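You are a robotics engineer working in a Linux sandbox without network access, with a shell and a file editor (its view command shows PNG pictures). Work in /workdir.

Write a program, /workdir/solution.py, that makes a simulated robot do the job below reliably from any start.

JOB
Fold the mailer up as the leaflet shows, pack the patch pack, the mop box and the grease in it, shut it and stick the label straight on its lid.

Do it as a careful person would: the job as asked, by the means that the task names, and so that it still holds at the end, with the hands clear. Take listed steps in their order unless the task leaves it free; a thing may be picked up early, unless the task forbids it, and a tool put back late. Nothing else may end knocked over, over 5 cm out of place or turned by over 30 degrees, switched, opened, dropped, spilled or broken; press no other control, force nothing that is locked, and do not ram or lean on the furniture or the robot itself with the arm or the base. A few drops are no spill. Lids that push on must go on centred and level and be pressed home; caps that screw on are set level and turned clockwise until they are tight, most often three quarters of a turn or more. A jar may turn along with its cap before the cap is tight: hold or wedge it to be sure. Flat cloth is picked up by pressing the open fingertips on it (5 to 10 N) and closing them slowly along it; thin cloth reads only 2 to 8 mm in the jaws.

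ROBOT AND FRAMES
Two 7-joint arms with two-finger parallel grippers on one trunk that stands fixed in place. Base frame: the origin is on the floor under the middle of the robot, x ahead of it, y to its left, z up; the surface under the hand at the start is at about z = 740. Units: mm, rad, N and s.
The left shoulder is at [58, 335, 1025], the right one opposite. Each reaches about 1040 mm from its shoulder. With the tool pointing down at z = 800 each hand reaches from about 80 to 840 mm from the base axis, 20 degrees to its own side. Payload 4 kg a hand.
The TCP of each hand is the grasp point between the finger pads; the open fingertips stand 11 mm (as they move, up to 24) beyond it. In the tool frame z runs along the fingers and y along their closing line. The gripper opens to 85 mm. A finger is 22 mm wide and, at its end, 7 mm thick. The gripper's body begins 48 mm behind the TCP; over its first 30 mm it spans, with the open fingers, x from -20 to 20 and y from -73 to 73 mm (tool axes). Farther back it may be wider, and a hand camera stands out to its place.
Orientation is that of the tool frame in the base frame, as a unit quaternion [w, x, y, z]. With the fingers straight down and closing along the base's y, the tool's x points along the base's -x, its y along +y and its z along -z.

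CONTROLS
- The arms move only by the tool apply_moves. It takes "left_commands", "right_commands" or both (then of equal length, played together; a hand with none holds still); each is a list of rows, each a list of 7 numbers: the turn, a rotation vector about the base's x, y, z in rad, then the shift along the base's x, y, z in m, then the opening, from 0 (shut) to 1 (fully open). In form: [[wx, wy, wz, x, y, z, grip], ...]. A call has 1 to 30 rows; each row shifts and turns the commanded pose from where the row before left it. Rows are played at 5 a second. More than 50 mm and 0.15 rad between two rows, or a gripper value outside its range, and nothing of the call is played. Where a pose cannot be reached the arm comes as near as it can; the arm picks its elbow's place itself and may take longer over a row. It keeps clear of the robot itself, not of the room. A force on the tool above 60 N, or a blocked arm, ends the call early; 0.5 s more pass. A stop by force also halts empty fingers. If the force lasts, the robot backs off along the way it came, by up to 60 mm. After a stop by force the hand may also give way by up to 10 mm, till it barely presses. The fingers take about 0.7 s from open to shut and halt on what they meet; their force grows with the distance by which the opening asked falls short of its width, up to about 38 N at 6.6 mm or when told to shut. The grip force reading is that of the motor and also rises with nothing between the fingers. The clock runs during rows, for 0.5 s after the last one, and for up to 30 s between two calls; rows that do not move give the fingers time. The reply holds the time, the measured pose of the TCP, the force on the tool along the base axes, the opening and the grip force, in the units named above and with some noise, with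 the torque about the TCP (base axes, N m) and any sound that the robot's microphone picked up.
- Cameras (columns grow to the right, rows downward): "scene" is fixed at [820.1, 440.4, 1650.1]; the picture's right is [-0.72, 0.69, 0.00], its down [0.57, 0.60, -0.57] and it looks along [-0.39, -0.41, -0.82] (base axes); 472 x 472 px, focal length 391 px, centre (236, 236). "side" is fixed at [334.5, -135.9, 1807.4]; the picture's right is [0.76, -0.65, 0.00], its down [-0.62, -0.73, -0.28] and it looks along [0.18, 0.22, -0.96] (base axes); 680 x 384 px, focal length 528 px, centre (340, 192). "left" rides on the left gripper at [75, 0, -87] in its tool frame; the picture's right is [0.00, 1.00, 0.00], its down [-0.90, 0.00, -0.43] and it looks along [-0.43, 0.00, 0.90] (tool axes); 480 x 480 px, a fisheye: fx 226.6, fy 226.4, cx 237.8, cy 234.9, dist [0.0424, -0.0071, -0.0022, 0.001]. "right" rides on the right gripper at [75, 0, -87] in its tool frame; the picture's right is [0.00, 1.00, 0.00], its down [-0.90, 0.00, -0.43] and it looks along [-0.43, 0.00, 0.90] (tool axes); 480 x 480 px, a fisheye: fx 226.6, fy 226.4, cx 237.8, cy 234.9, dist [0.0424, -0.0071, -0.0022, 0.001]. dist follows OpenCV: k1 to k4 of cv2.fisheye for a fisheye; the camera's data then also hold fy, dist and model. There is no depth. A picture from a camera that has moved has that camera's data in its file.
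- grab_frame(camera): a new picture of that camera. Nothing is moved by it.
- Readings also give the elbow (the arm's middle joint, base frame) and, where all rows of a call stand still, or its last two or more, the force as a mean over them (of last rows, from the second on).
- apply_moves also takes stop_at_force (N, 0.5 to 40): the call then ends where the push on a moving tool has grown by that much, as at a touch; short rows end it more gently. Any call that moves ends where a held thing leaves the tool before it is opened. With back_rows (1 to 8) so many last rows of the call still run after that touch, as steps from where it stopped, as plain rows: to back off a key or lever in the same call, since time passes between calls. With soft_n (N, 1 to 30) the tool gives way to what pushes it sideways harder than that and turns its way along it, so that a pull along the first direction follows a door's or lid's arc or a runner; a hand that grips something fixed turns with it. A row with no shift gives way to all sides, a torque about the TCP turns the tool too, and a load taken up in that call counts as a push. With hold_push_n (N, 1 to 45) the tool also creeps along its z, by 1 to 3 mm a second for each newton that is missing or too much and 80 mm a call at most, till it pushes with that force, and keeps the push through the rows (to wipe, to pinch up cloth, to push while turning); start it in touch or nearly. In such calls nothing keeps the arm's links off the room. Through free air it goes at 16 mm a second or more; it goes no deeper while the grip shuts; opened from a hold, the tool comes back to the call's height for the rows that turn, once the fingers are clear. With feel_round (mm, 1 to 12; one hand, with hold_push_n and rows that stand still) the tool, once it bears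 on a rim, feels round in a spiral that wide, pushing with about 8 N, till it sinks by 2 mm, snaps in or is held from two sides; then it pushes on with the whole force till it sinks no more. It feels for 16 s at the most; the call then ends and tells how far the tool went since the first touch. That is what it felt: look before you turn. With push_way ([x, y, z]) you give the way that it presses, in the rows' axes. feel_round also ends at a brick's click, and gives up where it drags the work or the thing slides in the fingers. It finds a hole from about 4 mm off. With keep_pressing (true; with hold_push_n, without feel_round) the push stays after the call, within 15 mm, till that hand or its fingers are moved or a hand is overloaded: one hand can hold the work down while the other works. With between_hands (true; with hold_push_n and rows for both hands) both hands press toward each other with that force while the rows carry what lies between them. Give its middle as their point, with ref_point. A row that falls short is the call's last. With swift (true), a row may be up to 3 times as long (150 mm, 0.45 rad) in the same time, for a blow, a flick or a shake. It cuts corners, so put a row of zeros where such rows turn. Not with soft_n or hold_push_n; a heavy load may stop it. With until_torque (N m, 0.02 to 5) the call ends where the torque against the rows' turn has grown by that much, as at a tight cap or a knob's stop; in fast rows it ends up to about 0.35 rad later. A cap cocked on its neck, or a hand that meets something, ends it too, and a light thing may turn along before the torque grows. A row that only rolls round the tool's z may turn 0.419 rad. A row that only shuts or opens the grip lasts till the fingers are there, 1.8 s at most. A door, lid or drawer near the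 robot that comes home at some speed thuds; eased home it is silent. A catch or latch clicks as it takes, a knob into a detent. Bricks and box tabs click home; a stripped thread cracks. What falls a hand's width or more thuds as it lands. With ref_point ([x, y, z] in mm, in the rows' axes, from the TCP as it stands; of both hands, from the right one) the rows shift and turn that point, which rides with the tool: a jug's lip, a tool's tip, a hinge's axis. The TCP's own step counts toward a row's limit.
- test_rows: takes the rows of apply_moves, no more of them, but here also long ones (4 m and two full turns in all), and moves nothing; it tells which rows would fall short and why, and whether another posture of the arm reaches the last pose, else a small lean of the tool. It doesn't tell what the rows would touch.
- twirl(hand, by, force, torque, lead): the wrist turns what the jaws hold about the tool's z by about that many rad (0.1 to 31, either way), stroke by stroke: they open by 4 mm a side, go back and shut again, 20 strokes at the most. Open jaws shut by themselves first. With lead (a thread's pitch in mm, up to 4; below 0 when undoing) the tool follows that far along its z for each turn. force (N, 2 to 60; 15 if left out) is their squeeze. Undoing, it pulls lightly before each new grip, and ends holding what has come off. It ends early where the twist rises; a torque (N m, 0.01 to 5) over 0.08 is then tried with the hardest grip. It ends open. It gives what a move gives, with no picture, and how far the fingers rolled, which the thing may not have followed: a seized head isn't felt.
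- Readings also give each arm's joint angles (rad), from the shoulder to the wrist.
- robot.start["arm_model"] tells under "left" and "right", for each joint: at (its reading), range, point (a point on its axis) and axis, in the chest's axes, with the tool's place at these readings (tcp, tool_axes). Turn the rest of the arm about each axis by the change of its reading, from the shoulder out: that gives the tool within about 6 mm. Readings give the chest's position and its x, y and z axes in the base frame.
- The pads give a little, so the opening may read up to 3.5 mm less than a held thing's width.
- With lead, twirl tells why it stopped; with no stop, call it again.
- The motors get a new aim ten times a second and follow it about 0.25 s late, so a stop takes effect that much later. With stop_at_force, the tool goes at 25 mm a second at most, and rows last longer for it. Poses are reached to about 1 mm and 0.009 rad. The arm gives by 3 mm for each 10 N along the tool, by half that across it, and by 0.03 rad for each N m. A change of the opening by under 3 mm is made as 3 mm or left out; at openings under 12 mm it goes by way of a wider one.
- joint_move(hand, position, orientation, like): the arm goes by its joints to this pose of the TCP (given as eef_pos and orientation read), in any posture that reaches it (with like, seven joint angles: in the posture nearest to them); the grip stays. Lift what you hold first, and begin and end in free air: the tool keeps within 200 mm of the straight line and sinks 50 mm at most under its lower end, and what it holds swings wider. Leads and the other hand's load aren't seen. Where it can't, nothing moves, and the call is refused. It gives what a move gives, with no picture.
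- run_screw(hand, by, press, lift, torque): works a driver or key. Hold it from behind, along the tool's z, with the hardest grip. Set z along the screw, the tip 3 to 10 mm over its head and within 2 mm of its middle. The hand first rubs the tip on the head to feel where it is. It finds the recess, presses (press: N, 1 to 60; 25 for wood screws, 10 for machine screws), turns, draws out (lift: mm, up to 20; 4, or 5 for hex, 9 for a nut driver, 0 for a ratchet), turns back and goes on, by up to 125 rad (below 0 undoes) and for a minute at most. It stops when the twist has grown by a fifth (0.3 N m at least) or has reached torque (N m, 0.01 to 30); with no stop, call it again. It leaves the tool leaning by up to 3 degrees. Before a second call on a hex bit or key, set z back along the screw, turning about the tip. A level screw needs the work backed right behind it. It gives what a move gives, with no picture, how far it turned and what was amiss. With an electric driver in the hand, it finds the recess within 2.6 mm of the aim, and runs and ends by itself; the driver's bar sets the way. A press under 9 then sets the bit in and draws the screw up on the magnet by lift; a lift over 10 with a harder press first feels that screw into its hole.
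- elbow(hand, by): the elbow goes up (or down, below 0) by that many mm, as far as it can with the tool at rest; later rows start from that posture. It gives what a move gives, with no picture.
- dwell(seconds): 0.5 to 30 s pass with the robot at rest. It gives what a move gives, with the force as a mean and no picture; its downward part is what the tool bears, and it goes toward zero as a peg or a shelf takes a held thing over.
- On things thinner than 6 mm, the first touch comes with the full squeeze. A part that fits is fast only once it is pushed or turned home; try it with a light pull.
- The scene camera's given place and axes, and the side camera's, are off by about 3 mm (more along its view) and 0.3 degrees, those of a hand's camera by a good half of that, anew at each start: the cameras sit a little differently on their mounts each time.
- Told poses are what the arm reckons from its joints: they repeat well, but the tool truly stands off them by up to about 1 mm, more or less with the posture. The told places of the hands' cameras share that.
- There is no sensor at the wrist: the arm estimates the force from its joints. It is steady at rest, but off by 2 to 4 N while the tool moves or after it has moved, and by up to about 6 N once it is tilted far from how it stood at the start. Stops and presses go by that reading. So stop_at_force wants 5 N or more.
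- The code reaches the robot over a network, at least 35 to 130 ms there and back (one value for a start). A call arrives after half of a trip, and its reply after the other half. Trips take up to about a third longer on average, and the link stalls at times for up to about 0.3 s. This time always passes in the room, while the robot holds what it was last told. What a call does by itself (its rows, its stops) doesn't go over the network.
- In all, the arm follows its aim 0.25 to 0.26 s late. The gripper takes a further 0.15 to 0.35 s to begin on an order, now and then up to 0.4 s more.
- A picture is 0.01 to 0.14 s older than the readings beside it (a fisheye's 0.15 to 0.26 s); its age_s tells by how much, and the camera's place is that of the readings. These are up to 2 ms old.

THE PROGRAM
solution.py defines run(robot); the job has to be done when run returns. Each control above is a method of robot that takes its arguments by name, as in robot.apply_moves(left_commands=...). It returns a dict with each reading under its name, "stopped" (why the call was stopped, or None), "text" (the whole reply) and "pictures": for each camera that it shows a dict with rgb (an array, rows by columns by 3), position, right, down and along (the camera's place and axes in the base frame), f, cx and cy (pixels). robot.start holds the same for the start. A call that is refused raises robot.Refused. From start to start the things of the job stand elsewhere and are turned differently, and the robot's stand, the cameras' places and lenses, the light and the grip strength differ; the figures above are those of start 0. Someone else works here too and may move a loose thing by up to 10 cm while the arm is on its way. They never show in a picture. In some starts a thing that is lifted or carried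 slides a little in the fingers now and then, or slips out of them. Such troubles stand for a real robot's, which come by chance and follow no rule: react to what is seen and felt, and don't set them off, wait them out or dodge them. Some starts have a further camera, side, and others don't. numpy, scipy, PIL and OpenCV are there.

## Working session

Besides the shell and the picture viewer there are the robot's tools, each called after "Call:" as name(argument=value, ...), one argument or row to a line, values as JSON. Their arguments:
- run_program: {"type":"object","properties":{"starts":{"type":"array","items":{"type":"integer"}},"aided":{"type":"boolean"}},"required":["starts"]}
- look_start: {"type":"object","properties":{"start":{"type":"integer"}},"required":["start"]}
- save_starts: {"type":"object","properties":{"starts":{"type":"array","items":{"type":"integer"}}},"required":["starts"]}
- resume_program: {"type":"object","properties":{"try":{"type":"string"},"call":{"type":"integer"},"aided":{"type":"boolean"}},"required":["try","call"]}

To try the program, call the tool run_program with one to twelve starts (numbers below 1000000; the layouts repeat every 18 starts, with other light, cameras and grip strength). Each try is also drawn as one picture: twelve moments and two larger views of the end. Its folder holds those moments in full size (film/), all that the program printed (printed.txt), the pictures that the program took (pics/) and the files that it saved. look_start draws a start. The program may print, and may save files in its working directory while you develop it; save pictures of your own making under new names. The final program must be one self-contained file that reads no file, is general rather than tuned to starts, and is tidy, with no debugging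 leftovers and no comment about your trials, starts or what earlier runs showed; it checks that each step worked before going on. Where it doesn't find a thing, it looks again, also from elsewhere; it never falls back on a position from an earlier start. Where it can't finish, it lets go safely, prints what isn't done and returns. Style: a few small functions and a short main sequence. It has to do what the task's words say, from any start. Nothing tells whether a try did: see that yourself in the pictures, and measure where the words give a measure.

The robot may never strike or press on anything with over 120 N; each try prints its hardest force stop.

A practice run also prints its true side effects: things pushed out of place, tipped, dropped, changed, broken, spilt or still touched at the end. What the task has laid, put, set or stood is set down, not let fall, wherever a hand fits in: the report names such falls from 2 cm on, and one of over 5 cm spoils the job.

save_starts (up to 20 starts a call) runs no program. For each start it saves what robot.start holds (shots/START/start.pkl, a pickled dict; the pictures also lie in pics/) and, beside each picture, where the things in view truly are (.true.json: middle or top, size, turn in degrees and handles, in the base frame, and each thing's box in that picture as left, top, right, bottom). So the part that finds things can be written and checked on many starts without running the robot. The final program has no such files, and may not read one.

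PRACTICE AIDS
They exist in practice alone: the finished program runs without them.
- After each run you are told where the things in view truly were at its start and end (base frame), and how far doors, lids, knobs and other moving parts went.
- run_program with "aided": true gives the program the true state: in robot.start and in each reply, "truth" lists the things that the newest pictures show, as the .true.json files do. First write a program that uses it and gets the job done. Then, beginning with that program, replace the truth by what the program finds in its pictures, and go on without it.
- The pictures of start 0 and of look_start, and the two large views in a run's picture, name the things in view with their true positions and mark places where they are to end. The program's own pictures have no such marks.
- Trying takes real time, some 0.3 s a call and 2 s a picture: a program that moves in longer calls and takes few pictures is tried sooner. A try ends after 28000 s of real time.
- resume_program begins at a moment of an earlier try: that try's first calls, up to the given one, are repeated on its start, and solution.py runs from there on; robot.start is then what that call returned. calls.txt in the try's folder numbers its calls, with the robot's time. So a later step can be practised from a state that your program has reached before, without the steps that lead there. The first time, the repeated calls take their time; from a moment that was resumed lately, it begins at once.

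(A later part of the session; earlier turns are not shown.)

```bash
cd /workdir && cat src/d_fold.py src/h_main.py src/dev.py dev.sh mk.sh
```

```text
# ---------------------------------------------------------------- folding the tray

def against(box, point, normal, R, gap=0.0):
    """The pose in which the fingertips just touch a plane at this point of the mailer's frame."""
    n = unit(normal)
    return box.pose(np.asarray(point) + n * (11 * abs(R[:, 0] @ n) + (gap / 2 + 7.3) * abs(R[:, 1] @ n)), R, gap)


def inward(hand, by=25):
    """Tool axes for a hand that leans to its own side with its camera toward the middle."""
    return lean(SIDE[hand] * by, 0, -SIDE[hand] * X)


def aside(box, hand, gap=0.0):
    """A waiting place above the hand's own side of the mailer."""
    return box.pose([SIDE[hand] * 230, -30, 170], inward(hand, 20), gap)


def hold_down(arms, box, hand, u, v, R, gap, force=28):
    """Presses the blank onto the table with two fingertips."""
    spot = [against(box, [u, v, height], Z, R, gap) for height in (110, 30, 6)]
    arms.move({hand: spot[:2]})
    arms.move({hand: spot[2]}, speed=60)
    arms.press(hand, force)


def rock_blank(arms, box):
    """Creases the blank behind its floor, so that both ends can stand off the table."""
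    R = axes(-Z, Y)

    def edge(angle, radius):
        cos, sin = polar(angle)
        return box.pose([50, 45.5 - radius * cos, radius * sin - 1], R, 20)

    arms.move({"right": [box.pose([50, -135, height], R, 20) for height in (120, 10)]})
    hold_down(arms, box, "left", 10, 108, inward("left", 35), 70, 20)
    arms.move({"right": [edge(0, 178), edge(0, 160)]}, speed=40)
    arms.move({"right": [edge(angle, 160) for angle in sweep(5, 60, 5)]}, speed=100)
    note('rocked')  #D
    arms.move({"right": [edge(angle, 160) for angle in (50, 40, 30)] + [edge(25, 205)]}, speed=150)
    note('let go')  #D
    R = lean(0, -38, -X)
    arms.move({"right": [box.pose([45, -160, 60], axes(-Z, -X)), box.pose([45, -150, 20], R), box.pose([45, -98, 7], R)]})
    arms.release("left", 60)
    spot = [against(box, [0, 44, height], Z, inward("left", 35), 14) for height in (65, 45, 6)]
    arms.move({"left": spot[:2]})
    arms.move({"left": spot[2]}, speed=50)
    arms.press("left", 28)
    note('propped', 'right')  #D


def fold_front(arms, box):
    """Folds the front wall well past upright, from where it springs back to nearly upright."""
    def push(angle):
        cos, sin = polar(angle)
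        R = lean(0, np.interp(angle, [60, 150], [-38, -20]), -X)
        n = np.array([0, -sin, -cos])
        return against(box, np.array([45, -56.5 - 45 * cos, 1.4 + 45 * sin]) + 1.4 * n, n, R)

    arms.move({"right": [push(angle) for angle in sweep(25, 144)]}, speed=120)
    arms.wait(8)
    note('front over', 'left')  #D
    arms.move({"right": [push(angle) for angle in sweep(144, 60)] + [push(60).shifted(130 * Z)]})
    arms.release("left", 100)
    note('front done', 'left')  #D


def behind_lid(box, angle, out=0):
    """The pose of a left finger behind the lid; once that lies forward, on the back wall itself."""
    cos, sin = polar(angle)
    n = np.array([0, sin, -cos])
    u = np.interp(angle, [100, 125], [-116, -40]) - out
    radius = np.interp(angle, [118, 136], [120, 50])
    R = lean(np.interp(angle, [70, 105], [-45, -35]), np.interp(angle, [30, 90, 115, 140], [0, 30, 30, 10]), X)
    return against(box, np.array([u, 56.5 + radius * cos, 1.4 + radius * sin]) + 1.4 * n, n, R)


def swing_lid(arms, box, first, last, seconds):
    """Swings the back wall and lid forward, holds them there and lets them spring back."""
    start = behind_lid(box, first, 55)
    arms.move({"left": [start.shifted(100 * Z), start, behind_lid(box, first)]})
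    arms.move({"left": [behind_lid(box, angle) for angle in sweep(first, last, 6)]}, speed=160)
    arms.wait(seconds)
    note(f'back at {last}', 'left scene')  #D
    rest = 0.6 * last - 14
    arms.move({"left": [behind_lid(box, angle) for angle in sweep(last, rest, 6)] + [behind_lid(box, rest, 60)]})
    note('back let go', 'left')  #D


def raise_front(bench):
    bench.arms.go_home("left")
    bench.arms.go_home("right", upright=True)
    rock_blank(bench.arms, bench.box)
    fold_front(bench.arms, Frame(*bench.box.point([0, 6, 0]), bench.box.yaw))


def raise_back(bench):
    arms, box = bench.arms, bench.box
    arms.go_home("right", upright=True)
    hold_down(arms, box, "right", -30, -4, lean(30, 0, X), 30)
    swing_lid(arms, box, 9, 84, 2)
    arms.release("right", 100)
    hold_down(arms, box, "right", 195, 0, lean(8, 0, X), 75, 30)
    swing_lid(arms, box, 22, 156, 8)
    arms.release("right", 100)
    arms.move({"left": aside(box, "left")})


def nudge_back(arms, box):
    """Sets the back wall upright once more, so that its ears lie low."""
    start = behind_lid(box, 62, 55)
    arms.move({"left": [aside(box, "left"), start] + [behind_lid(box, angle) for angle in sweep(62, 98)]})
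    note('nudged', 'left')  #D
    arms.move({"left": [behind_lid(box, 70), behind_lid(box, 70, 55), aside(box, "left")]})
    note('nudge done', 'left')  #D


def wall_grip(box, hand, gap, height=25):
    """The pose of a hand round the front wall, on its own side of the middle."""
    tilt = turn(X, 3)
    return box.pose([0, -56.5, 0] + tilt @ [SIDE[hand] * 18, 0, height], tilt @ inward(hand, 40), gap)


def slide_tray(bench, hand, x, y):
    """Slides the tray, which this hand holds by its front wall, to a place and squares it up."""
    bench.mailer.update(x=x, y=y, yaw=-90)
    bench.arms.move({hand: wall_grip(bench.box, hand, 0, 26)}, speed=80)


@contextmanager
def holding(bench, hand, x, y):
    """Holds the tray by its front wall at this place while the other hand works on it."""
    arms = bench.arms
    arms.go_home(*HANDS)
    arms.move({hand: [wall_grip(bench.box, hand, 44, 120), wall_grip(bench.box, hand, 44)]})
    arms.grip(hand, 0)
    note('wall gripped')  #D
    slide_tray(bench, hand, x, y)
    note('carried', OTHER[hand])  #D
    yield
    arms.move({hand: wall_grip(bench.box, hand, 0)})
    arms.grip(hand, 30)
    arms.move({hand: [wall_grip(bench.box, hand, 30, 120), aside(bench.box, hand)]})


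def fold_flap(arms, box, hand, hinge, end, radius, last):
    """Turns an ear or wing in about its upright hinge; end is -1 at the front, 1 at the back."""
    s = SIDE[hand]

    def push(angle, off=0.0):
        cos, sin = polar(angle)
        swing = turn(Z, -s * end * np.interp(angle, [30, 150], [0, 35]) * (end > 0))
        n = np.array([s * sin, end * cos, 0])
        return against(box, hinge + radius * np.array([s * cos, -end * sin, 0]) + (1.4 + off) * n, n, swing @ inward(hand, 45))

    start = push(0, 20)
    arms.move({hand: [start.shifted(box.R @ [s * 45, 0, 45]), start] + [push(angle) for angle in sweep(0, last, 12)]}, speed=150)
    arms.wait(3)
    note(f'flap {hand} {end} over', hand)  #D
    arms.move({hand: [push(angle) for angle in sweep(last, 80, 15)] + [push(80).shifted(box.R @ [s * 70, 0, 20])]})
    note(f'flap {hand} {end} rest', hand)  #D


def fold_ears(bench, hand):
    with holding(bench, OTHER[hand], 545, bench.middle):
        arms, box, s = bench.arms, bench.box, SIDE[hand]
        arms.move({OTHER[hand]: wall_grip(box, OTHER[hand], 0, 20), hand: box.pose([s * 200, 40, 110], inward(hand, 45))})
        fold_flap(arms, box, hand, np.array([s * 95, 61.5, 30]), 1, 38, 158)
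        fold_flap(arms, box, hand, np.array([s * 95, -58.3, 36]), -1, 38, 152)
        arms.move({hand: aside(box, hand)})
        if hand == "left":
            nudge_back(arms, box)


def hinged(box, u, degrees):
    """The mailer's frame turned about the edge of its floor at this u, with the opposite side going up."""
    frame = Frame(*box.origin, box.yaw)
    frame.R = box.R @ turn(Y, np.sign(u) * degrees)
    frame.origin = box.point(u * X) - frame.R @ (u * X)
    return frame


def straddle(box, hand, u, v, w, out=35, forward=22):
    """The pose with one fingertip at this place and the other against the outside of the upright side wall."""
    s, (cos, sin) = SIDE[hand], polar(out)
    gap = max(0.0, (101 - u) / cos)
    return box.pose([s * (u + gap / 2 * cos), v, w - gap / 2 * sin], lean(s * out, -forward, Y), gap)


def rolling(box, hand, angle):
    """The pose in which the inner wall is turned by this angle over the outer one."""
    cos, sin = polar(angle)
    radius = np.interp(angle, [110, 145, 160, 180], [38, 50, 44, 39])
    u = np.interp(angle, [60, 120], [98.3, 91.5]) - radius * sin + np.interp(angle, [0, 90, 180], [12, 6, 1.4]) * cos
    w = 59.5 + radius * cos + np.interp(angle, [0, 90, 180], [0, 4, 0])
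    return straddle(box, hand, u, np.interp(angle, [0, 45, 150], [-48, -30, -10]), w,
                    np.interp(angle, [0, 45, 105, 172], [30, 35, 35, 0]), np.interp(angle, [0, 60], [35, 22]))


def raise_side(arms, box, hand):
    """Tips the tray to get a finger under a flat side flap, and raises the flap."""
    s, holder = SIDE[hand], OTHER[hand]

    def lift(angle, v=-48):
        cos, sin = polar(angle)
        return box.pose([s * (109 + 70 * cos), v, 1.4 + 70 * sin - np.interp(angle, [32, 60, 90], [26, 19, 5])], lean(s * 30, -35, Y))

    under = lift(32, -85)
    arms.move({holder: wall_grip(hinged(box, -s * 98.3, 10), holder, 0, 23), hand: [under.shifted(90 * Z), under]})
    arms.move({hand: lift(32)}, speed=80)
    arms.move({holder: wall_grip(box, holder, 0, 19)}, speed=40)
    arms.move({hand: [lift(angle) for angle in sweep(32, 90)] + [rolling(box, hand, angle) for angle in sweep(0, 70)]}, speed=110)


def catch_side(arms, box, hand, angle):
    """Takes a side wall that has sprung back to this angle and sets it upright again."""
    def round_wall(fallen, lift=0):
        return straddle(hinged(box, SIDE[hand] * 98.3, fallen), hand, 54, -20, 57 + lift, 35 - fallen / 2)

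    start = round_wall(90 - angle, 30)
    arms.move({OTHER[hand]: wall_grip(box, OTHER[hand], 0, 19), hand: [start.shifted(80 * Z), start.shifted(0, start.gap + 16)]})
    arms.move({hand: [round_wall(fallen) for fallen in sweep(90 - angle, 0)] + [rolling(box, hand, 80)]}, speed=60)


def roll_inner(arms, box, hand):
    """Creases the narrow top of an upright side wall and rolls the inner wall over the ears until its tabs catch."""
    arms.move({hand: [straddle(box, hand, 88, -20, w) for w in (72, 51)]}, speed=60)
    arms.wait(2)
    note('creased', hand)  #D
    arms.move({hand: [straddle(box, hand, 88, -20, 68)] + [rolling(box, hand, angle) for angle in sweep(85, 172)]}, speed=90)
    note('rolled', hand)  #D
    arms.move({hand: [rolling(box, hand, 180).shifted(-sink * Z, gap=9.8) for sink in (0, 7)]}, speed=8)
    note('closed', hand)  #D
    arms.grip(hand, 0)
    arms.move({hand: arms.aim[hand].shifted(-5 * Z)}, speed=30)
    note('dragged', hand)  #D


def press_tabs(arms, box, hand):
    """Goes from round a rolled wall onto its top and presses it down, harder if its tabs are not heard to click."""
    top = box.pose([box.local(arms.measured(hand).tip)[0], 4, 71], lean(0, -22, Y))
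    arms.move({hand: [arms.aim[hand].shifted(0, gap=26)] * 2 + [top.shifted(10 * Z, gap=26)] + [top.shifted(10 * Z)] * 3 + [top]})
    note('on top', hand)  #D
    arms.press(hand, 32)
    if arms.clicks < 2:
        arms.press(hand, 42)
    note('pressed', hand)  #D
    arms.release(hand, 40)


def fold_side(bench, hand):
    with holding(bench, OTHER[hand], 580, bench.middle + (-15 if hand == "left" else 50)):
        arms, box, angle = bench.arms, bench.box, bench.mailer.get(f"{hand} outer", 0)
        if angle < 20:
            raise_side(arms, box, hand)
        else:
            catch_side(arms, box, hand, angle)
        note('raised', hand)  #D
        arms.clicks = 0
        roll_inner(arms, box, hand)
        press_tabs(arms, box, hand)
        if arms.clicks:
            bench.locked.add(hand)
        arms.move({hand: aside(box, hand)})
        slide_tray(bench, OTHER[hand], 555, bench.middle)


# ---------------------------------------------------------------- the job

def in_the_way(bench):
    needed = needed_room(bench)
    return [name for name, place in bench.items.items() if needed[paint([footprint(name, place)], 0)].any()]


def arrange(bench):
    """Takes one step toward a clear table with the blank in its place."""
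    blocking = in_the_way(bench)
    if blocking:
        park(bench, blocking[0], needed_room(bench))
    else:
        slide_blank(bench)


def arranged(bench):
    bench.arms.go_home(*HANDS, upright=True)
    views = bench.arms.look(*HANDS)
    bench.mailer = bench.seek("blank", find_blank, bench.z, views)
    bench.items = {name: bench.seek(name, partial(find_item, name=name), bench.z, views) for name in SIZES}
    note('arranged?', figures=bench.mailer)  #D
    return not in_the_way(bench) and np.abs(bench.goal.local(bench.box.point([[0, 0, 0], [0, 150, 0]])) - [[0, 0, 0], [0, 150, 0]]).max() < 8


def folded(angles, bench, implied={}):
    """Whether these creases are seen to stand at about these angles."""
    bench.locate(angles, implied)
    return all(abs(bench.mailer[name] - angle) < 20 for name, angle in angles.items())


def rolled(bench, hand):
    """Whether a side wall is seen to stand and its tabs were heard to click home."""
    squared = {"front": 88, "back": 89, f"{hand} front ear": 90, f"{hand} back ear": 90}
    return folded({f"{hand} outer": 90, f"{hand} top": 93, f"{hand} inner": 86}, bench, squared) and hand in bench.locked


def steps_of_job():
    """Each step's name, what is done for it, how it is checked and how often it may be tried."""
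    yield "lay the blank ready", arrange, arranged, 10
    yield "raise the front wall", raise_front, partial(folded, {"floor": 19, "front": 80, "back": 19}), 2
    yield "raise the back wall", raise_back, partial(folded, {"floor": 0, "front": 80, "back": 80}), 2
    for hand in ("right", "left"):
        yield f"fold the {hand} ears in", partial(fold_ears, hand=hand), partial(folded, {f"{hand} front ear": 88, f"{hand} back ear": 85}), 2
    for hand in ("left", "right"):
        yield f"roll the {hand} wall", partial(fold_side, hand=hand), partial(rolled, hand=hand), 3
    for name in SLOTS:
        yield f"pack the {name}", partial(pack, name=name), partial(packed, name=name), 5
    yield "fold the tuck flap", turn_tuck, partial(folded, {"tuck": 66}), 3
    for hand in ("left", "right"):
        yield f"fold the {hand} wing", partial(fold_wing, hand=hand), partial(folded, {f"{hand} wing": 92}), 3
    yield "shut the lid", shut, is_shut, 2
    yield "peel the label off", peel_label, peeled, 3
    yield "stick the label on", lay_label, labelled, 1


def see_through(bench, action, worked, tries):
    """Does a step until it is seen to have worked."""
    for _ in range(tries):
        try:
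            action(bench)
        except Trouble as trouble:
            print("Interrupted:", trouble)
            say("Interrupted:", trouble)  #D
            bench.arms.let_go()
        if worked(bench):
            return
    raise Trouble("it was not seen to work")


def run(robot):
    arms, steps = Arms(robot), list(steps_of_job())
    try:
        bench = Bench(arms)
        while steps:
            see_through(bench, *steps[0][1:])
            steps.pop(0)
        print("The mailer is folded, packed, shut and labelled.")
    except Trouble as trouble:
        print(f"Stopped: {trouble}. Not done: {', '.join(name for name, *_ in steps)}.")
        with suppress(Trouble):
            arms.let_go()

# ---- development aids
import pickle, os
np.set_printoptions(precision=1,suppress=True,linewidth=200)
SHORT={'front':('mailer front wall','F'),'back':('mailer back wall','B'),'lid':('mailer lid','lid'),'tuck':('mailer tuck flap','tuck')}
for s,c in(('left','l'),('right','r')):
    for m,n,k in(('front ear','front ear','FE'),('back ear','back ear','BE'),('outer','outer wall','O'),('top','wall top','T'),('inner','inner wall','I'),('wing','lid wing','W')): SHORT[f'{s} {m}']=(f'mailer {s} {n}',c+k)
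LOG=open('notes.txt','w'); DEV={}; LOCS=[]
def say(*a): print(*a,file=LOG,flush=True)
class Spy:
    def __init__(s,robot,n0=0): s._r=robot; s.n=n0; s.start=robot.start; s.Refused=robot.Refused; s.truth={}; s.seen={}; s.note(robot.start); s.log=[]
    def note(s,r):
        new={t['name']:t for t in r.get('truth',[])}; s.seen.update(new); s.truth.update(new)
    def __getattr__(s,name):
        f=getattr(s._r,name)
        def call(**kw):
            r=f(**kw); s.n+=1
            if name not in('grab_frame','dwell'): s.seen={}
            else: s.note(r)
            if 'left_eef_pos' in r or name=='grab_frame': s.log.append((s.n,name,{k:v for k,v in r.items() if k not in('pictures','text')}))
            for line in r['text'].split('\n'):
                if not re.match(r'(time|left_|right_|chest |taken|(left|right) joints allow|stops so far)',line) and name!='test_rows': say(f'   [{s.n}] '+line.replace('the force on the tool changed by as much as was asked; the commanded pose now lies on the row\'s line, as far along as the tool got','touch')[:170])
            return r
        return call
def V(v,n=1): return '('+','.join(f'{x:.{n}f}' for x in v)+')'
def note(tag,cam=None,figures=None,item=None,share=None,views=None):
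    if 'A' not in DEV: return
    A=DEV['A']; S=A.robot; B=DEV.get('B'); M=frame_of(figures) if figures else B.box if B else None
    if cam and DEV.get('pics')==1 and not S.seen: S.dwell(seconds=0.5)
    if cam and DEV.get('pics')==2:
        for c in cam.split(): S.grab_frame(camera=c)
    t=S.seen; m=t.get('mailer'); s=f'[{S.n}] {tag}: '+(f'q{share:.2f} ' if share is not None else '')
    if item:
        n,p=item; s+=f'{n} {V(p.origin[:2],0)} {p.yaw:.0f} '
        if n in t: s+=f"true{V(p.local(t[n]['centre']))} {(t[n]['yaw']-p.yaw+90)%180-90:.0f} t{t[n]['tilt']}"
    else:
        if figures: s+=f"{V(M.origin[:2],0)} {M.yaw:.1f} "+' '.join(f"{SHORT[n][1] if n in SHORT else n}={figures[n]:.0f}" for n in PANELS if abs(figures.get(n,0))>.5)+' || '
        if m and M: s+=f"M{V(M.local(m['centre']))} {(m['yaw']-M.yaw+180)%360-180:.0f} t{m['tilt']} | "
        s+=' '.join(f"{k}={t[n]['now']:.0f}" for n,k in SHORT.values() if n in t and abs(t[n]['now'])>1.5)
    if figures and views: LOCS.append(dict(tag=tag,n=S.n,pics=[v.picture for v in views[0]],shift=A.camera_shift,prior=views[1],angles=views[2],truth=dict(S.truth),seen=list(t))); pickle.dump(LOCS,open('locs.pkl','wb'))
    if not figures and M:
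        for h in HANDS:
            p=A.measured(h); d=p.tip-A.aim[h].tip
            if p.tip[2]<970: s+=f" |{h[0]} {V(M.local(p.tip),0)} d{V(d@M.R,0)} f{V(A.force(h)@M.R,0)} g{A.reading[h+'_opening']}"
    say(s)
def run(robot):
    S=Spy(robot)
    try: main(S)
    finally: pickle.dump(S.log,open('log.pkl','wb'))
def job(S,first=0,last=99,state=None,pics=False):
    import base64,zlib
    A=DEV['A']=Arms(S); DEV['pics']=pics
    if state:
        d=pickle.loads(zlib.decompress(base64.b64decode(state))); S.n=d['n']; B=Bench.__new__(Bench); B.arms=A; B.locked=set(); d['mailer'].update({k:88 for k in d['mailer'] if 'ear' in k and d['mailer'][k]>95})
        F=lambda f:Frame(*f); B.z,B.mailer,B.room=d['z'],d['mailer'],d['room']; B.middle=d['goal'][1]; B.label,B.goal=F(d['label']),F(d['goal']); B.items={n:F(f) for n,f in d['items'].items()}
        A.camera_shift=d['shift']; A.aim={h:Pose(*p) for h,p in d['aim'].items()}
    else: B=Bench(A); say('z',round(B.z,1),'goal',V(B.goal.origin,0),'label',V(B.label.origin,0),round(B.label.yaw))
    DEV['B']=B; f=lambda F:(*F.origin,F.yaw); states={}
    try:
        for i,(name,*step) in enumerate(steps_of_job()):
            if first<=i<=last+1:
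                states[i]=dict(n=S.n,z=B.z,mailer=dict(B.mailer),room=B.room,label=f(B.label),goal=f(B.goal),items={n:f(p) for n,p in B.items.items()},shift=A.camera_shift,aim={h:(p.tip,p.R,p.gap) for h,p in A.aim.items()})
                pickle.dump(states,open('states.pkl','wb'))
            if first<=i<=last:
                say(f"=== {i} {name} from call {S.n} t={A.reading['time']:.0f}"); step[0](B) if ONCE else see_through(B,*step)
        print('ALL DONE')
    except (Trouble,S.Refused) as e: print('FAILED',i,name,e); say('FAILED',e)
#!/bin/bash
# dev.sh [first last [RUNDIR]] ; PICS=1 for extra pictures
cd /workdir; python3 - "$@" <<'P'
import sys,pickle,base64,zlib,glob,os
a=sys.argv[1:]; first,last=(int(a[0]),int(a[1])) if a else (0,99); st=None
if len(a)>2:
    d=pickle.load(open(glob.glob(f'runs/{a[2]}*/states.pkl')[0],'rb'))[first]; st=base64.b64encode(zlib.compress(pickle.dumps(d))).decode(); print('resume at call',d['n'])
open('tmp/job.py','w').write(f"ONCE={bool(os.environ.get('ONCE'))}\ndef main(S): job(S,{first},{last},{st!r},{int(os.environ.get('PICS',0))})\n")
P
./mk.sh tmp/job.py
#!/bin/bash
cd /workdir; cat src/[a-z]_*.py src/dev.py "$1" > solution.py; python3 -m py_compile solution.py
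```

```bash
cd /workdir && cat src/e_pack.py src/f_shut.py src/g_label.py; cat tmp/n.sh tmp/m.sh tmp/s.py tmp/v9.py tmp/lib.py tmp/sh.py tmp/ed.py; ls runs | tail -12; nproc
```

```text
# ---------------------------------------------------------------- packing

SLOTS = {"patch pack": (-24, -28), "mop box": (28, 28), "grease": (5, 0)}


def way_in(bench, hand, place, slot):
    """The stops from an item's place, low and clear of the lid, over a side wall to its slot."""
    s, (x, y, _), yaw = SIDE[hand], place.origin, place.yaw
    stops = [(x, y, 38, yaw)]
    if x > 510:
        stops += [(x, bench.middle - s * 247, 38, yaw), (510, bench.middle - s * 247, 38, yaw)]
        x = 510
    beside = bench.middle - s * 175
    return stops + [(x, beside, 38, yaw), (510, beside, 38, (yaw + slot.yaw) / 2), (slot.origin[0], beside, 38, slot.yaw),
                    (slot.origin[0], beside + s * 25, 71, slot.yaw), (*slot.origin[:2], 71, slot.yaw)]


def pack(bench, name):
    """Sets an item on the tray's floor and shoves it on toward a side wall, where the open hand has no room."""
    arms, box, (u, shove) = bench.arms, bench.box, SLOTS[name]
    hand, place = pick(bench, name)

    def slot(offset=0.0):
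        return Frame(*box.point([u + offset, 3, 2.8]), box.yaw + 90 + 180 * SIDE[hand])

    carry_item(bench, hand, way_in(bench, hand, place, slot()))
    set_down(arms, hand, slot())
    note('set down', item=(name, slot()))  #D
    arms.move({hand: arms.aim[hand].shifted(26 * Z)}, speed=80)
    if shove:
        behind, play = -np.sign(shove) * (SIZES[name][1] / 2 + 12.5), -np.sign(shove) * 5
        arms.grip(hand, 0)
        arms.move({hand: item_grip(slot(behind + play), 0, 24)})
        arms.move({hand: [item_grip(slot(behind + offset), 0) for offset in (play, shove, shove + play)]}, speed=50)
    arms.move({hand: [arms.aim[hand].shifted(110 * Z), box.pose([SIDE[hand] * 170, -40, 200], box.R.T @ arms.aim[hand].R)]})


def packed(bench, name):
    """Whether this item is seen to lie between the tray's walls."""
    bench.locate()
    bench.items[name] = bench.seek(name, partial(find_item, name=name), bench.z, bench.arms.look(*HANDS))
    note('packed', item=(name, bench.items[name]))  #D
    return (np.abs(bench.box.local(footprint(name, bench.items[name]))[:, :2]) < [97, 63]).all()


# ---------------------------------------------------------------- shutting

def lid_frame(box, degrees):
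    """A frame on the lid's hinge: w runs up the lid and v out of its back; 90 degrees is shut."""
    frame = Frame(*box.point([0, 57, 59.5]), box.yaw)
    frame.R = box.R @ turn(X, degrees)
    return frame


def fold_tuck(arms, box):
    """Takes the tuck flap by its left end and turns it down."""
    way = unit([-1, 0, 0.1])

    def grip(angle, gap, out=0):
        frame = lid_frame(box, -3 - angle / 13)
        frame.origin, frame.R = frame.point([0, 0, 109.7]), frame.R @ turn(X, angle)
        return frame.pose([-56, 0, 34] + out * way, axes(-way, -Z), gap)

    beside = box.pose([-170, 50, 225], axes(-way, Y), 56)
    arms.move({"left": [beside, grip(0, 56, 80), grip(0, 56)]})
    arms.move({"left": [grip(0, 0)] * 3}, speed=100)
    note('tuck gripped', 'right')  #D
    arms.move({"left": [grip(angle, 0) for angle in sweep(0, 126)]})
    arms.wait(3)
    note('tuck over', 'right')  #D
    arms.move({"left": [grip(angle, 0) for angle in sweep(126, 70)] + [grip(70, 30)] * 3 + [grip(70, 30, 80)]})
    note('tuck rest', 'right')  #D
    arms.move({"left": aside(box, "left")})


def turn_tuck(bench):
    with holding(bench, "right", 545, bench.middle - 65):
        fold_tuck(bench.arms, bench.box)


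def fold_wing(bench, hand):
    with holding(bench, OTHER[hand], 545, bench.middle - 65 * (hand == "left")):
        arms, box, s = bench.arms, bench.box, SIDE[hand]
        arms.move({OTHER[hand]: wall_grip(box, OTHER[hand], 0, 20), hand: box.pose([s * 215, 50, 180], inward(hand, 45))})
        fold_flap(arms, box, hand, np.array([s * 87, 61, 111]), 1, 38, 168)
        arms.move({hand: aside(box, hand)})


def hold_side(arms, box, hand):
    """Holds the tray down by the top of a side wall, clear of the lid's way."""
    s = SIDE[hand]
    spots = [box.pose([s * u, 0, height], lean(s * 24, 0, s * X), 45) for u, height in ((170, 130), (112, 85), (103.5, 65))]
    arms.move({hand: [box.pose([s * 200, -30, 170], lean(s * 14, 0, Y), 45)] + spots})
    arms.press(hand, 30)


def shut_lid(arms, box, hand):
    """Brings the lid down with one finger while the other guides the tuck flap in behind the front wall."""
    s = SIDE[hand]

    def over(angle, gap=85, tilt=12, tuck=None, out=0):
        lid = lid_frame(Frame(0, 0, 0, 0), angle)
        rear = lid.point([s * 50, 1.4 + out, 67])
        if tuck:
            span = lid.point([s * 50, 0, 109.7] + turn(X, tuck) @ [0, 1.4, 36]) - rear
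            gap, tilt = np.linalg.norm(span), np.degrees(np.arctan2(span[2], -span[1]))
        R = turn(X, -tilt) @ lean(s * 22, 0, s * X)
        return box.pose(rear + turn(X, -tilt) @ [0, -gap / 2, 2], R, gap)

    start = over(-6, out=10)
    arms.move({hand: [box.pose([s * 130, 0, 240], lean(s * 20, 0, Y), 85), start.shifted(90 * Z), start]})
    arms.move({hand: [over(angle) for angle in sweep(-6, 52)] + [over(52, tilt=20)]}, speed=120)
    note('lid 52', hand)  #D
    arms.move({hand: [over(52, tuck=angle) for angle in sweep(50, 120)]}, speed=60)
    note('narrowed', hand)  #D
    arms.move({hand: [over(angle, tuck=120) for angle in sweep(52, 70, 4)]}, speed=50)
    note('lid 72', hand)  #D
    arms.move({hand: [over(73, 60, -12), over(74, 85, 0)]}, speed=60)
    note('opened', hand)  #D
    arms.move({hand: [over(angle, tilt=5) for angle in sweep(76, 88, 4)]}, speed=50)
    note('lid 88', hand)  #D
    arms.press(hand, 20)
    note('lid pressed', hand)  #D
    arms.release(hand, 60)
    note('lid free', hand)  #D


def shut(bench):
    hold_side(bench.arms, bench.box, "left")
    shut_lid(bench.arms, bench.box, "right")
    bench.arms.release("left", 60)


def is_shut(bench):
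    """Whether the lid is seen to be down and felt to be level with the walls."""
    if not folded({"lid": 90, "tuck": 90}, bench):
        return False
    above, near, under = (bench.box.pose([40, -38, height], inward("right", 12)) for height in (170, 95, 50))
    bench.arms.move({"right": [above, near]})
    proud = bench.arms.touch("right", under)
    note(f'lid felt {proud:.1f}')  #D
    bench.arms.move({"right": above})
    return proud < 16


# ---------------------------------------------------------------- the label

LABEL_SPOT = np.array([27, 0, 58.6])


def planned_pinch(place):
    """Where on a label the fingertips go, how far the hand is turned on it and how far the label will sag."""
    return dict(u=-24, v=-21, turn=np.clip(-65 - place.yaw, 0, 15), sag=5)


def label_grip(place, pinch, pitch, by=(0, 0, 0), gap=0.0):
    """The pose of the left hand at a corner of a label that lies in this frame."""
    return place.pose(np.add([pinch["u"], pinch["v"], 0], by), turn(Y, pitch) @ turn(Z, pinch["turn"]) @ axes(X, Y), gap)


def held_label(pose, pinch):
    """The outline of the label in a hand at this pose."""
    R = pose.R @ (turn(Z, pinch["turn"]) @ axes(X, Y)).T @ turn(Y, pinch["sag"])
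    return [pose.tip + (rectangle(-45, 45, -30, 30) - [pinch["u"], pinch["v"], 0]) @ R.T]


def off_label(place, gap):
    """The left hand's pose on its way to and from the feeder."""
    return label_grip(Frame(*place.point([-110, -60, 70]), -90), planned_pinch(place), 20, gap=gap)


def turn_wrist(arms, over):
    """Turns the left wrist over for the work with the label, or back from there."""
    staging = off_label(Frame(540, -120, 900, -90), 24)
    if over:
        arms.swing("left", staging, like=[0.0, 0.8, 0.0, 1.7, 1.8, -1.3, -2.4])
    else:
        arms.move({"left": staging})
        arms.go_home("right", "left", upright=True)


def reach_label(bench):
    """Brings the open left hand beside the label while the right hand watches it from above."""
    arms = bench.arms
    for _ in range(4):
        arms.go_home(*HANDS, upright=True)
        place = bench.label = bench.seek("label", find_label, bench.z, arms.look(*HANDS))
        arms.move({"right": Pose(place.point([10, 35, 110]), DOWN, 85)})
        turn_wrist(arms, True)
        arms.move({"left": [off_label(place, 24), label_grip(place, planned_pinch(place), 20, (-50, -10, 15), 24)]})
        bench.label, share = fit_label(arms.look("right"), place)
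        note('beside label', item=('label', bench.label), share=share)  #D
        if share > 0.6 and np.linalg.norm(bench.label.origin - place.origin) < 10:
            return
        arms.move({"left": off_label(place, 24)})
        turn_wrist(arms, False)
    raise Trouble("the label does not stay where it is")


def peel_label(bench):
    """Pinches the label's free edge and draws it off the feeder."""
    reach_label(bench)
    arms, place, pinch = bench.arms, bench.label, planned_pinch(bench.label)
    arms.move({"left": [label_grip(place, pinch, 20, (-back * np.array([*polar(pinch["turn"]), 0]) + 2 * Z), 24) for back in (38, 0)]}, speed=50)
    arms.grip("left", 0)
    note('pinched', 'right', item=('label', place))  #D
    arms.move({"left": [label_grip(place, pinch, 20, by) for by in ((0, -3, 8), (0, -8, 18), (0, -18, 28), (0, -34, 34))]}, speed=25)
    note('peeled', 'right', item=('label', place))  #D
    arms.move({"left": off_label(place, 0)}, speed=80)


def peeled(bench):
    """Whether the feeder is seen to be empty."""
    view, = bench.arms.look("right")
    if view.sample(view.tint("white"), bench.label.point(rectangle(-35, 35, 10, 24))[None]).mean() < -0.5:
        return True
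    turn_wrist(bench.arms, False)
    return False


def watch_lid(arms, place):
    """The right camera's view of the place on the lid."""
    arms.move({"right": place.pose([110, 0, 70], lean(12, 0, -X), 36)})
    return arms.look("right")


def dab(arms, place, u, gap):
    """Presses the label onto the lid with the tips of the right hand."""
    arms.move({"right": [against(place, [u, 0, height], Z, lean(12, 0, -X), gap) for height in (14, 4)]}, speed=100)
    arms.press("right", 10)


def lay_label(bench):
    """Sets the label's free end on the lid, lowers the rest after it and holds it there while the left hand slips out."""
    arms, place = bench.arms, Frame(*bench.box.point(LABEL_SPOT), bench.box.yaw)

    def lower(pinch, slope, height=0):
        cos, sin = polar(slope)
        return label_grip(place, pinch, 36, (45 - pinch["u"]) * np.array([1 - cos, 0, sin]) + height * Z)

    pinch = planned_pinch(bench.label)
    arms.move({"left": [lower(pinch, 42, 50), lower(pinch, 42, 18)]}, speed=120)
    arms.move({"right": place.pose([200, 0, 130], lean(12, 0, Y), 36)})
    match = Match(watch_lid(arms, place), "paper", partial(held_label, arms.measured("left")))
    pinch, share = match.fit(pinch, dict(u=4, v=4, turn=6, sag=4))
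    note(f'in hand {pinch}', item=('label', place), share=share)  #D
    if share < 0.8:
        raise Trouble("the label is not in the hand")
    arms.move({"left": lower(pinch, 42, 18)}, speed=40)
    arms.move({"left": [lower(pinch, slope) for slope in sweep(42, 11)]}, speed=25)
    note('lowered', 'right', item=('label', place))  #D
    arms.move({"right": place.pose([50, 0, 25], lean(12, 0, -X), 30)})
    dab(arms, place, 30, 30)
    arms.grip("left", 8)
    arms.move({"left": arms.aim["left"].shifted(place.R @ [-36, 0, 6])}, speed=25)
    arms.move({"left": [arms.aim["left"].shifted(place.R @ by) for by in ([-60, 0, 20], [-100, 0, 130])]})
    arms.release("right", 14)
    note('free', 'right', item=('label', place))  #D
    for u, gap in [(u, 0) for u in (11, -11, -32)] + [(u, 38) for u in (-32, -11, 11, 32)] + [(32, 0)]:
        dab(arms, place, u, gap)
        arms.release("right", 14)
    arms.move({"right": place.pose([200, 0, 130], lean(12, 0, Y))})
    turn_wrist(arms, False)


def labelled(bench):
    """Whether the label is seen to lie straight on the shut lid."""
    bench.locate()
    place = Frame(*bench.box.point(LABEL_SPOT), bench.box.yaw)
    bench.arms.move({"right": place.pose([200, 0, 130], lean(12, 0, Y), 36)})
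    match = Match(watch_lid(bench.arms, place), "paper", lambda figures: [frame_of(figures).point(rectangle(-45, 45, -30, 30))])
    figures, share = match.fit(figures_of(place), dict(x=4, y=4, yaw=4))
    note('labelled', item=('label', frame_of(figures)), share=share)  #D
    bench.arms.go_home("right")
    return share > 0.8 and abs(figures["yaw"] - place.yaw) < 5 and abs(bench.mailer["lid"] - 90) < 8
#!/bin/bash
# notes of a run, without the holder and the ears
cut -c1-300 /workdir/runs/$1*/notes.txt | sed -E 's/ [lr]W=1[01]//; s/ \|r \(1[0-9],-5[^|]*//; s/\|l \(-1[0-9],-5[^|]*//; s/ [lr][FB]E=[89][0-9]//g; s/; the commanded pose is now the measured one//; s/ ([lr])O=(89|90) [lr]T=9[2345] [lr]I=8[567]/ \1ok/g' | grep -v -e "wall gripped" -e "carried:" | awk -F: '{k=$1; sub(/.*\] /,"",k); if(/^===/)delete c; if(c[k]++<3)print}'
#!/bin/bash
/workdir/tmp/n.sh $1 | sed -E 's/ [lr]O=9. [lr]T=(89|9.) [lr]I=(8.|90)//g; s/ [lr]ok//g; s/ F=8[789]//g; s/ B=(8[89]|90)//g'
import sys,glob,re
for d in sorted(glob.glob(f'/workdir/runs/{sys.argv[1]}*')):
    L=open(d+'/notes.txt').read().split('\n'); out=[]; worst=[0,0]
    for i,l in enumerate(L):
        m=lambda p:re.search(p,l)
        if l.startswith('==='): step=int(l.split()[1]); out.append(f'|{step}')
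        elif 'locate:' in l or 'arranged?' in l:
            q=m(r'q(\S+)'); e=m(r'M\((.*?),(.*?),.*?\) (\S+) t(\d+)')
            bad=(q and float(q[1])<.88) or (e and (abs(float(e[1]))>3.5 or abs(float(e[2]))>4.5 or abs(float(e[3]))>2))
            out.append(f"[{q[0] if q else ''} {e[0] if e else ''}]" if bad else '.')
        elif 'on top' in l:
            s='l' if step==5 else 'r'; t=m(s+r'T=(\d+)'); out.append(f"T{t[1] if t else '?'}")
        elif 'heard' in l: out.append('c'*l.count('click') if 'thud' not in l else l.strip())
        elif 'packed:' in l:
            t=m(r'true(\S+) (\S+) t(\d+)'); out.append(f"p{t[1]}{t[2]}" if t and (max(abs(float(x)) for x in t[1][1:-1].split(',')[:2])>5 or int(t[3])>3) else 'p')
        elif 'set down' in l:
            t=m(r'true\((.*?),(.*?),.*?\) (\S+) t(\d+)'); out.append(f"sd({float(t[1]):.0f},{float(t[2]):.0f},{t[3]}{',t'+t[4] if int(t[4])>1 else ''})" if t else 'sd')
        elif 'lid felt' in l: out.append('felt'+m(r'felt (\S+):')[1])
        elif 'labelled' in l: out.append(l.split(': ',1)[1].split(' |')[0])
        elif 'over 110' in l: out.append('o')
        elif l.startswith(('Interr','FAILED')): out.append('!!'+l[:110])
        elif l.startswith('   [') and 'touch' not in l and not('left the tool' in l and step in(13,)): out.append('<'+l.strip()[:100]+'>')
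    print(d.split('/')[-1],' '.join(out).replace(' .','.'))
from lib import *
exec(open('../src/dev.py').read().split('LOG=')[0])
ims=[]
for L in pickle.load(open(glob.glob('../runs/046*/locs.pkl')[0],'rb')):
    Vs=[View(p,L['shift'][h]) for p,h in zip(L['pics'],HANDS)]; t=L['truth']; m=t['mailer']
    g=dict(x=m['centre'][0],y=m['centre'][1],z=740.,yaw=m['yaw']); g.update({n:t[f]['now'] for n,(f,k) in SHORT.items() if f in t})
    o=f"{L['n']} zprior {L['prior']['z']:.1f}"
    for free in([],['back'],['back','left wing','lid'],['back','front']):
        f,q=Match(Vs,'mailer',mailer_faces).fit(g,dict(x=4,y=4,yaw=3,**{n:12 for n in free}),200); o+=f" | q{q:.2f} {frame_of(f).local(m['centre'])[:2]} {m['yaw']-f['yaw']:.1f} "+' '.join(f"{SHORT[n][1]}={f[n]:.0f}" for n in free)
    print(o); ims+=[draw(v,mailer_faces(g)[::2],1.5)[60:560,60:660] for v in Vs]
sheet(ims[:4],2)
import sys,glob,time,pickle; sys.path.insert(0,'/workdir/tmp')
from geo import loadpic
from lay import truth
G={}; exec(''.join(open(f).read() for f in sorted(glob.glob('/workdir/src/[a-z]_*.py'))),G); globals().update({k:v for k,v in G.items() if not k.startswith('__')})
np.set_printoptions(precision=1,suppress=True,linewidth=200)
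def vw(d,*ns): return [View(loadpic(glob.glob(f'/workdir/runs/{d}*/pics/{n}*.png')[0]),np.zeros(3)) for n in ns]
def draw(view,faces,s=1):
    im=cv2.resize(np.ascontiguousarray(view.picture['rgb'][...,::-1]),None,fx=s,fy=s,interpolation=cv2.INTER_CUBIC)
    for f in faces: cv2.polylines(im,[np.round(((view.project(f)+.5)*s-.5)*16).astype(np.int32)],True,(255,0,255),1,cv2.LINE_AA,4)
    return im
def sheet(ims,c=3):
    ims=list(ims)
    while len(ims)%c: ims.append(ims[0]*0)
    cv2.imwrite('/workdir/tmp/a.png',np.vstack([np.hstack(ims[i:i+c]) for i in range(0,len(ims),c)]))
def hand_pics(d): return [f for f in sorted(glob.glob(d+'/pics/*.png')) if f[-9:] in('_left.png','right.png')]
def survey(s):
    d=glob.glob(f'/workdir/runs/03[67]_start{s}')[0]; V=[View(loadpic(f),np.zeros(3)) for f in hand_pics(d)]
    return V[:2]+V[4:]+V[2:4] if '036' in d else V
from lib import *
d=glob.glob(f'/workdir/runs/{sys.argv[1]}*')[0]; P=hand_pics(d); sel=eval(sys.argv[2]); sel=[P[i] for i in sel]; c=int(sys.argv[3]) if len(sys.argv)>3 else 3
print([os.path.basename(f) for f in sel] if (os:=__import__('os')) else 0); sheet([cv2.imread(f) for f in sel],c)
def sub(p,*pairs):
    p='/workdir/src/'+p if '/' not in p else p
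    s=open(p).read()
    for a,b in zip(pairs[::2],pairs[1::2]):
        assert a in s,(p,a); s=s.replace(a,b)
    open(p,'w').write(s)
045_start29
046_start29
047_start29
048_start29
049_start29
050_start29
051_start36
051_start37
051_start38
051_start39
051_start40
051_start41
2
```

```bash
cd /workdir && for s in 36 39 40; do echo "---- $s"; grep -E "===|locate|arranged|Interrupted|FAILED|click" runs/051_start$s*/notes.txt | cut -c1-260; done
```

```text
---- 36
=== 0 lay the blank ready from call 13 t=34
[38] arranged?: (538,50) -52.8  || M(1.0,-2.5,1.5) -0 t0 | 
[47] arranged?: (522,45) -63.2  || M(1.9,-2.4,1.5) 0 t0 | 
[56] arranged?: (490,50) -75.5  || M(2.0,-1.6,1.5) -0 t0 | 
[65] arranged?: (478,49) -81.5  || M(2.5,-1.9,1.5) 0 t0 | 
[74] arranged?: (468,53) -85.4  || M(2.4,-1.9,1.5) -1 t0 | 
=== 1 raise the front wall from call 74 t=142
[97] locate: q0.99 (480,52) -84.1 floor=19 F=83 B=19 || M(1.7,2.2,20.5) 0 t19 | F=80
=== 2 raise the back wall from call 97 t=207
[122] locate: q0.93 (488,51) -84.3 floor=-8 F=72 B=82 || M(0.4,-10.2,1.5) 0 t0 | lBE=-12 lW=10
=== 3 fold the right ears in from call 122 t=277
[143] locate: q0.92 (552,58) -90.2 floor=-8 F=72 B=70 rFE=88 rBE=85 || M(1.4,-8.4,0.5) 0 t0 | lBE=-12 lW=10
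=== 4 fold the left ears in from call 143 t=321
[166] locate: q0.92 (552,56) -88.7 floor=-8 F=72 B=81 lFE=88 lBE=85 rFE=88 rBE=85 || M(1.0,-6.0,0.5) -1 t0 | lFE=88 lBE=84 lW=10
=== 5 roll the left wall from call 166 t=369
[196] locate: q0.93 (566,58) -90.0 floor=-8 F=72 B=81 lFE=88 lBE=85 lO=51 lT=40 lI=43 rFE=88 rBE=85 || M(0.9,-11.2,0.5) 0 t0 | lFE=86 lBE=84 lO=51 lT=40 lI=64 lW=10
[224] locate: q0.94 (567,56) -90.2 floor=-8 F=72 B=80 lFE=88 lBE=85 lO=51 lT=40 lI=43 rFE=88 rBE=85 || M(1.3,-12.4,0.5) 0 t0 | lFE=86 lBE=84 lO=51 lT=42 lI=65 lW=10
   [239] heard: click, click
[251] locate: q0.85 (555,57) -89.2 floor=-8 F=72 B=80 lFE=88 lBE=85 lO=82 lT=66 lI=64 rFE=88 rBE=85 || M(1.0,-0.8,0.5) -1 t0 | lFE=90 lBE=90 lO=90 lT=85 lI=94 lW=10
[251] locate: q0.85 (555,57) -89.2 floor=-8 F=72 B=80 lFE=88 lBE=85 lO=82 lT=66 lI=64 rFE=88 rBE=85 || M(1.0,-0.8,0.5) -1 t0 | lFE=90 lBE=90 lO=90 lT=85 lI=94 lW=10
[256] locate: q0.85 (554,58) -89.7 floor=-8 F=72 B=80 lFE=88 lBE=85 lO=80 lT=66 lI=64 rFE=88 rBE=85 || M(1.6,-0.0,0.5) -0 t0 | lFE=90 lBE=90 lO=90 lT=85 lI=94 lW=10
[256] locate: q0.85 (554,58) -89.7 floor=-8 F=72 B=80 lFE=88 lBE=85 lO=80 lT=66 lI=64 rFE=88 rBE=85 || M(1.6,-0.0,0.5) -0 t0 | lFE=90 lBE=90 lO=90 lT=85 lI=94 lW=10
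FAILED the mailer is not to be seen
---- 39
=== 0 lay the blank ready from call 13 t=33
[38] arranged?: (699,20) 107.9  || M(1.3,-1.3,1.3) 0 t0 | 
[63] arranged?: (699,21) 108.0  || M(0.2,-1.2,1.3) 0 t0 | 
[72] arranged?: (553,94) 143.1  || M(-1.9,-1.4,1.3) -0 t0 | 
[81] arranged?: (517,81) 170.3  || M(-2.4,-1.9,1.3) -0 t0 | 
[105] arranged?: (518,81) 170.0  || M(-1.9,-1.1,1.3) 0 t0 | 
[114] arranged?: (517,87) -185.5  || M(-2.7,-1.1,1.3) -0 t0 | 
[123] arranged?: (512,97) -180.5  || M(-2.9,-1.0,1.3) -0 t0 | 
[132] arranged?: (528,71) -133.0  || M(-2.4,0.5,1.3) 0 t0 | 
[141] arranged?: (485,71) -116.8  || M(-2.2,2.2,1.3) -0 t0 | 
[150] arranged?: (473,41) -96.8  || M(-1.3,2.3,1.3) -0 t0 | 
FAILED it was not seen to work
---- 40
=== 0 lay the blank ready from call 13 t=34
[38] arranged?: (432,39) -113.5  || M(-0.3,1.0,2.2) 0 t0 | 
[47] arranged?: (432,49) -90.3  || M(-0.2,0.5,1.2) 0 t0 | 
=== 1 raise the front wall from call 47 t=108
[70] locate: q0.98 (442,47) -89.2 floor=19 F=80 B=19 || M(0.1,3.2,20.2) 0 t18 | 
=== 2 raise the back wall from call 70 t=172
[95] locate: q0.98 (438,47) -88.8 floor=-6 F=86 B=80 || M(-0.1,3.3,2.2) -0 t0 | lBE=-12 lW=10
=== 3 fold the right ears in from call 95 t=243
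[116] locate: q0.97 (546,52) -89.8 floor=-6 F=86 B=70 rFE=88 rBE=85 || M(-0.2,0.5,1.2) -0 t0 | lBE=-12 lW=10
=== 4 fold the left ears in from call 116 t=287
[139] locate: q0.97 (546,51) -90.1 floor=-6 F=86 B=81 lFE=88 lBE=85 rFE=88 rBE=85 || M(0.1,-0.6,1.2) 0 t0 | lFE=87 lBE=87 lW=10
=== 5 roll the left wall from call 139 t=338
   [156] heard: click, click
[168] locate: q0.92 (554,49) -89.6 floor=-6 F=86 B=82 lFE=88 lBE=85 lO=86 lT=46 lI=43 rFE=88 rBE=85 || M(-0.6,1.5,1.2) -0 t0 | lFE=90 lBE=90 lO=90 lT=91 lI=89 lW=10
[196] locate: q0.92 (554,51) -89.8 floor=-6 F=86 B=83 lFE=88 lBE=85 lO=87 lT=70 lI=64 rFE=88 rBE=85 || M(-0.9,0.6,1.2) -0 t0 | lFE=90 lBE=90 lO=90 lT=93 lI=86 lW=10
[224] locate: q0.92 (555,52) -90.0 floor=-6 F=86 B=83 lFE=88 lBE=85 lO=88 lT=70 lI=64 rFE=88 rBE=85 || M(-0.3,-0.2,1.2) 0 t0 | lFE=90 lBE=90 lO=90 lT=93 lI=86 lW=10
FAILED it was not seen to work
```

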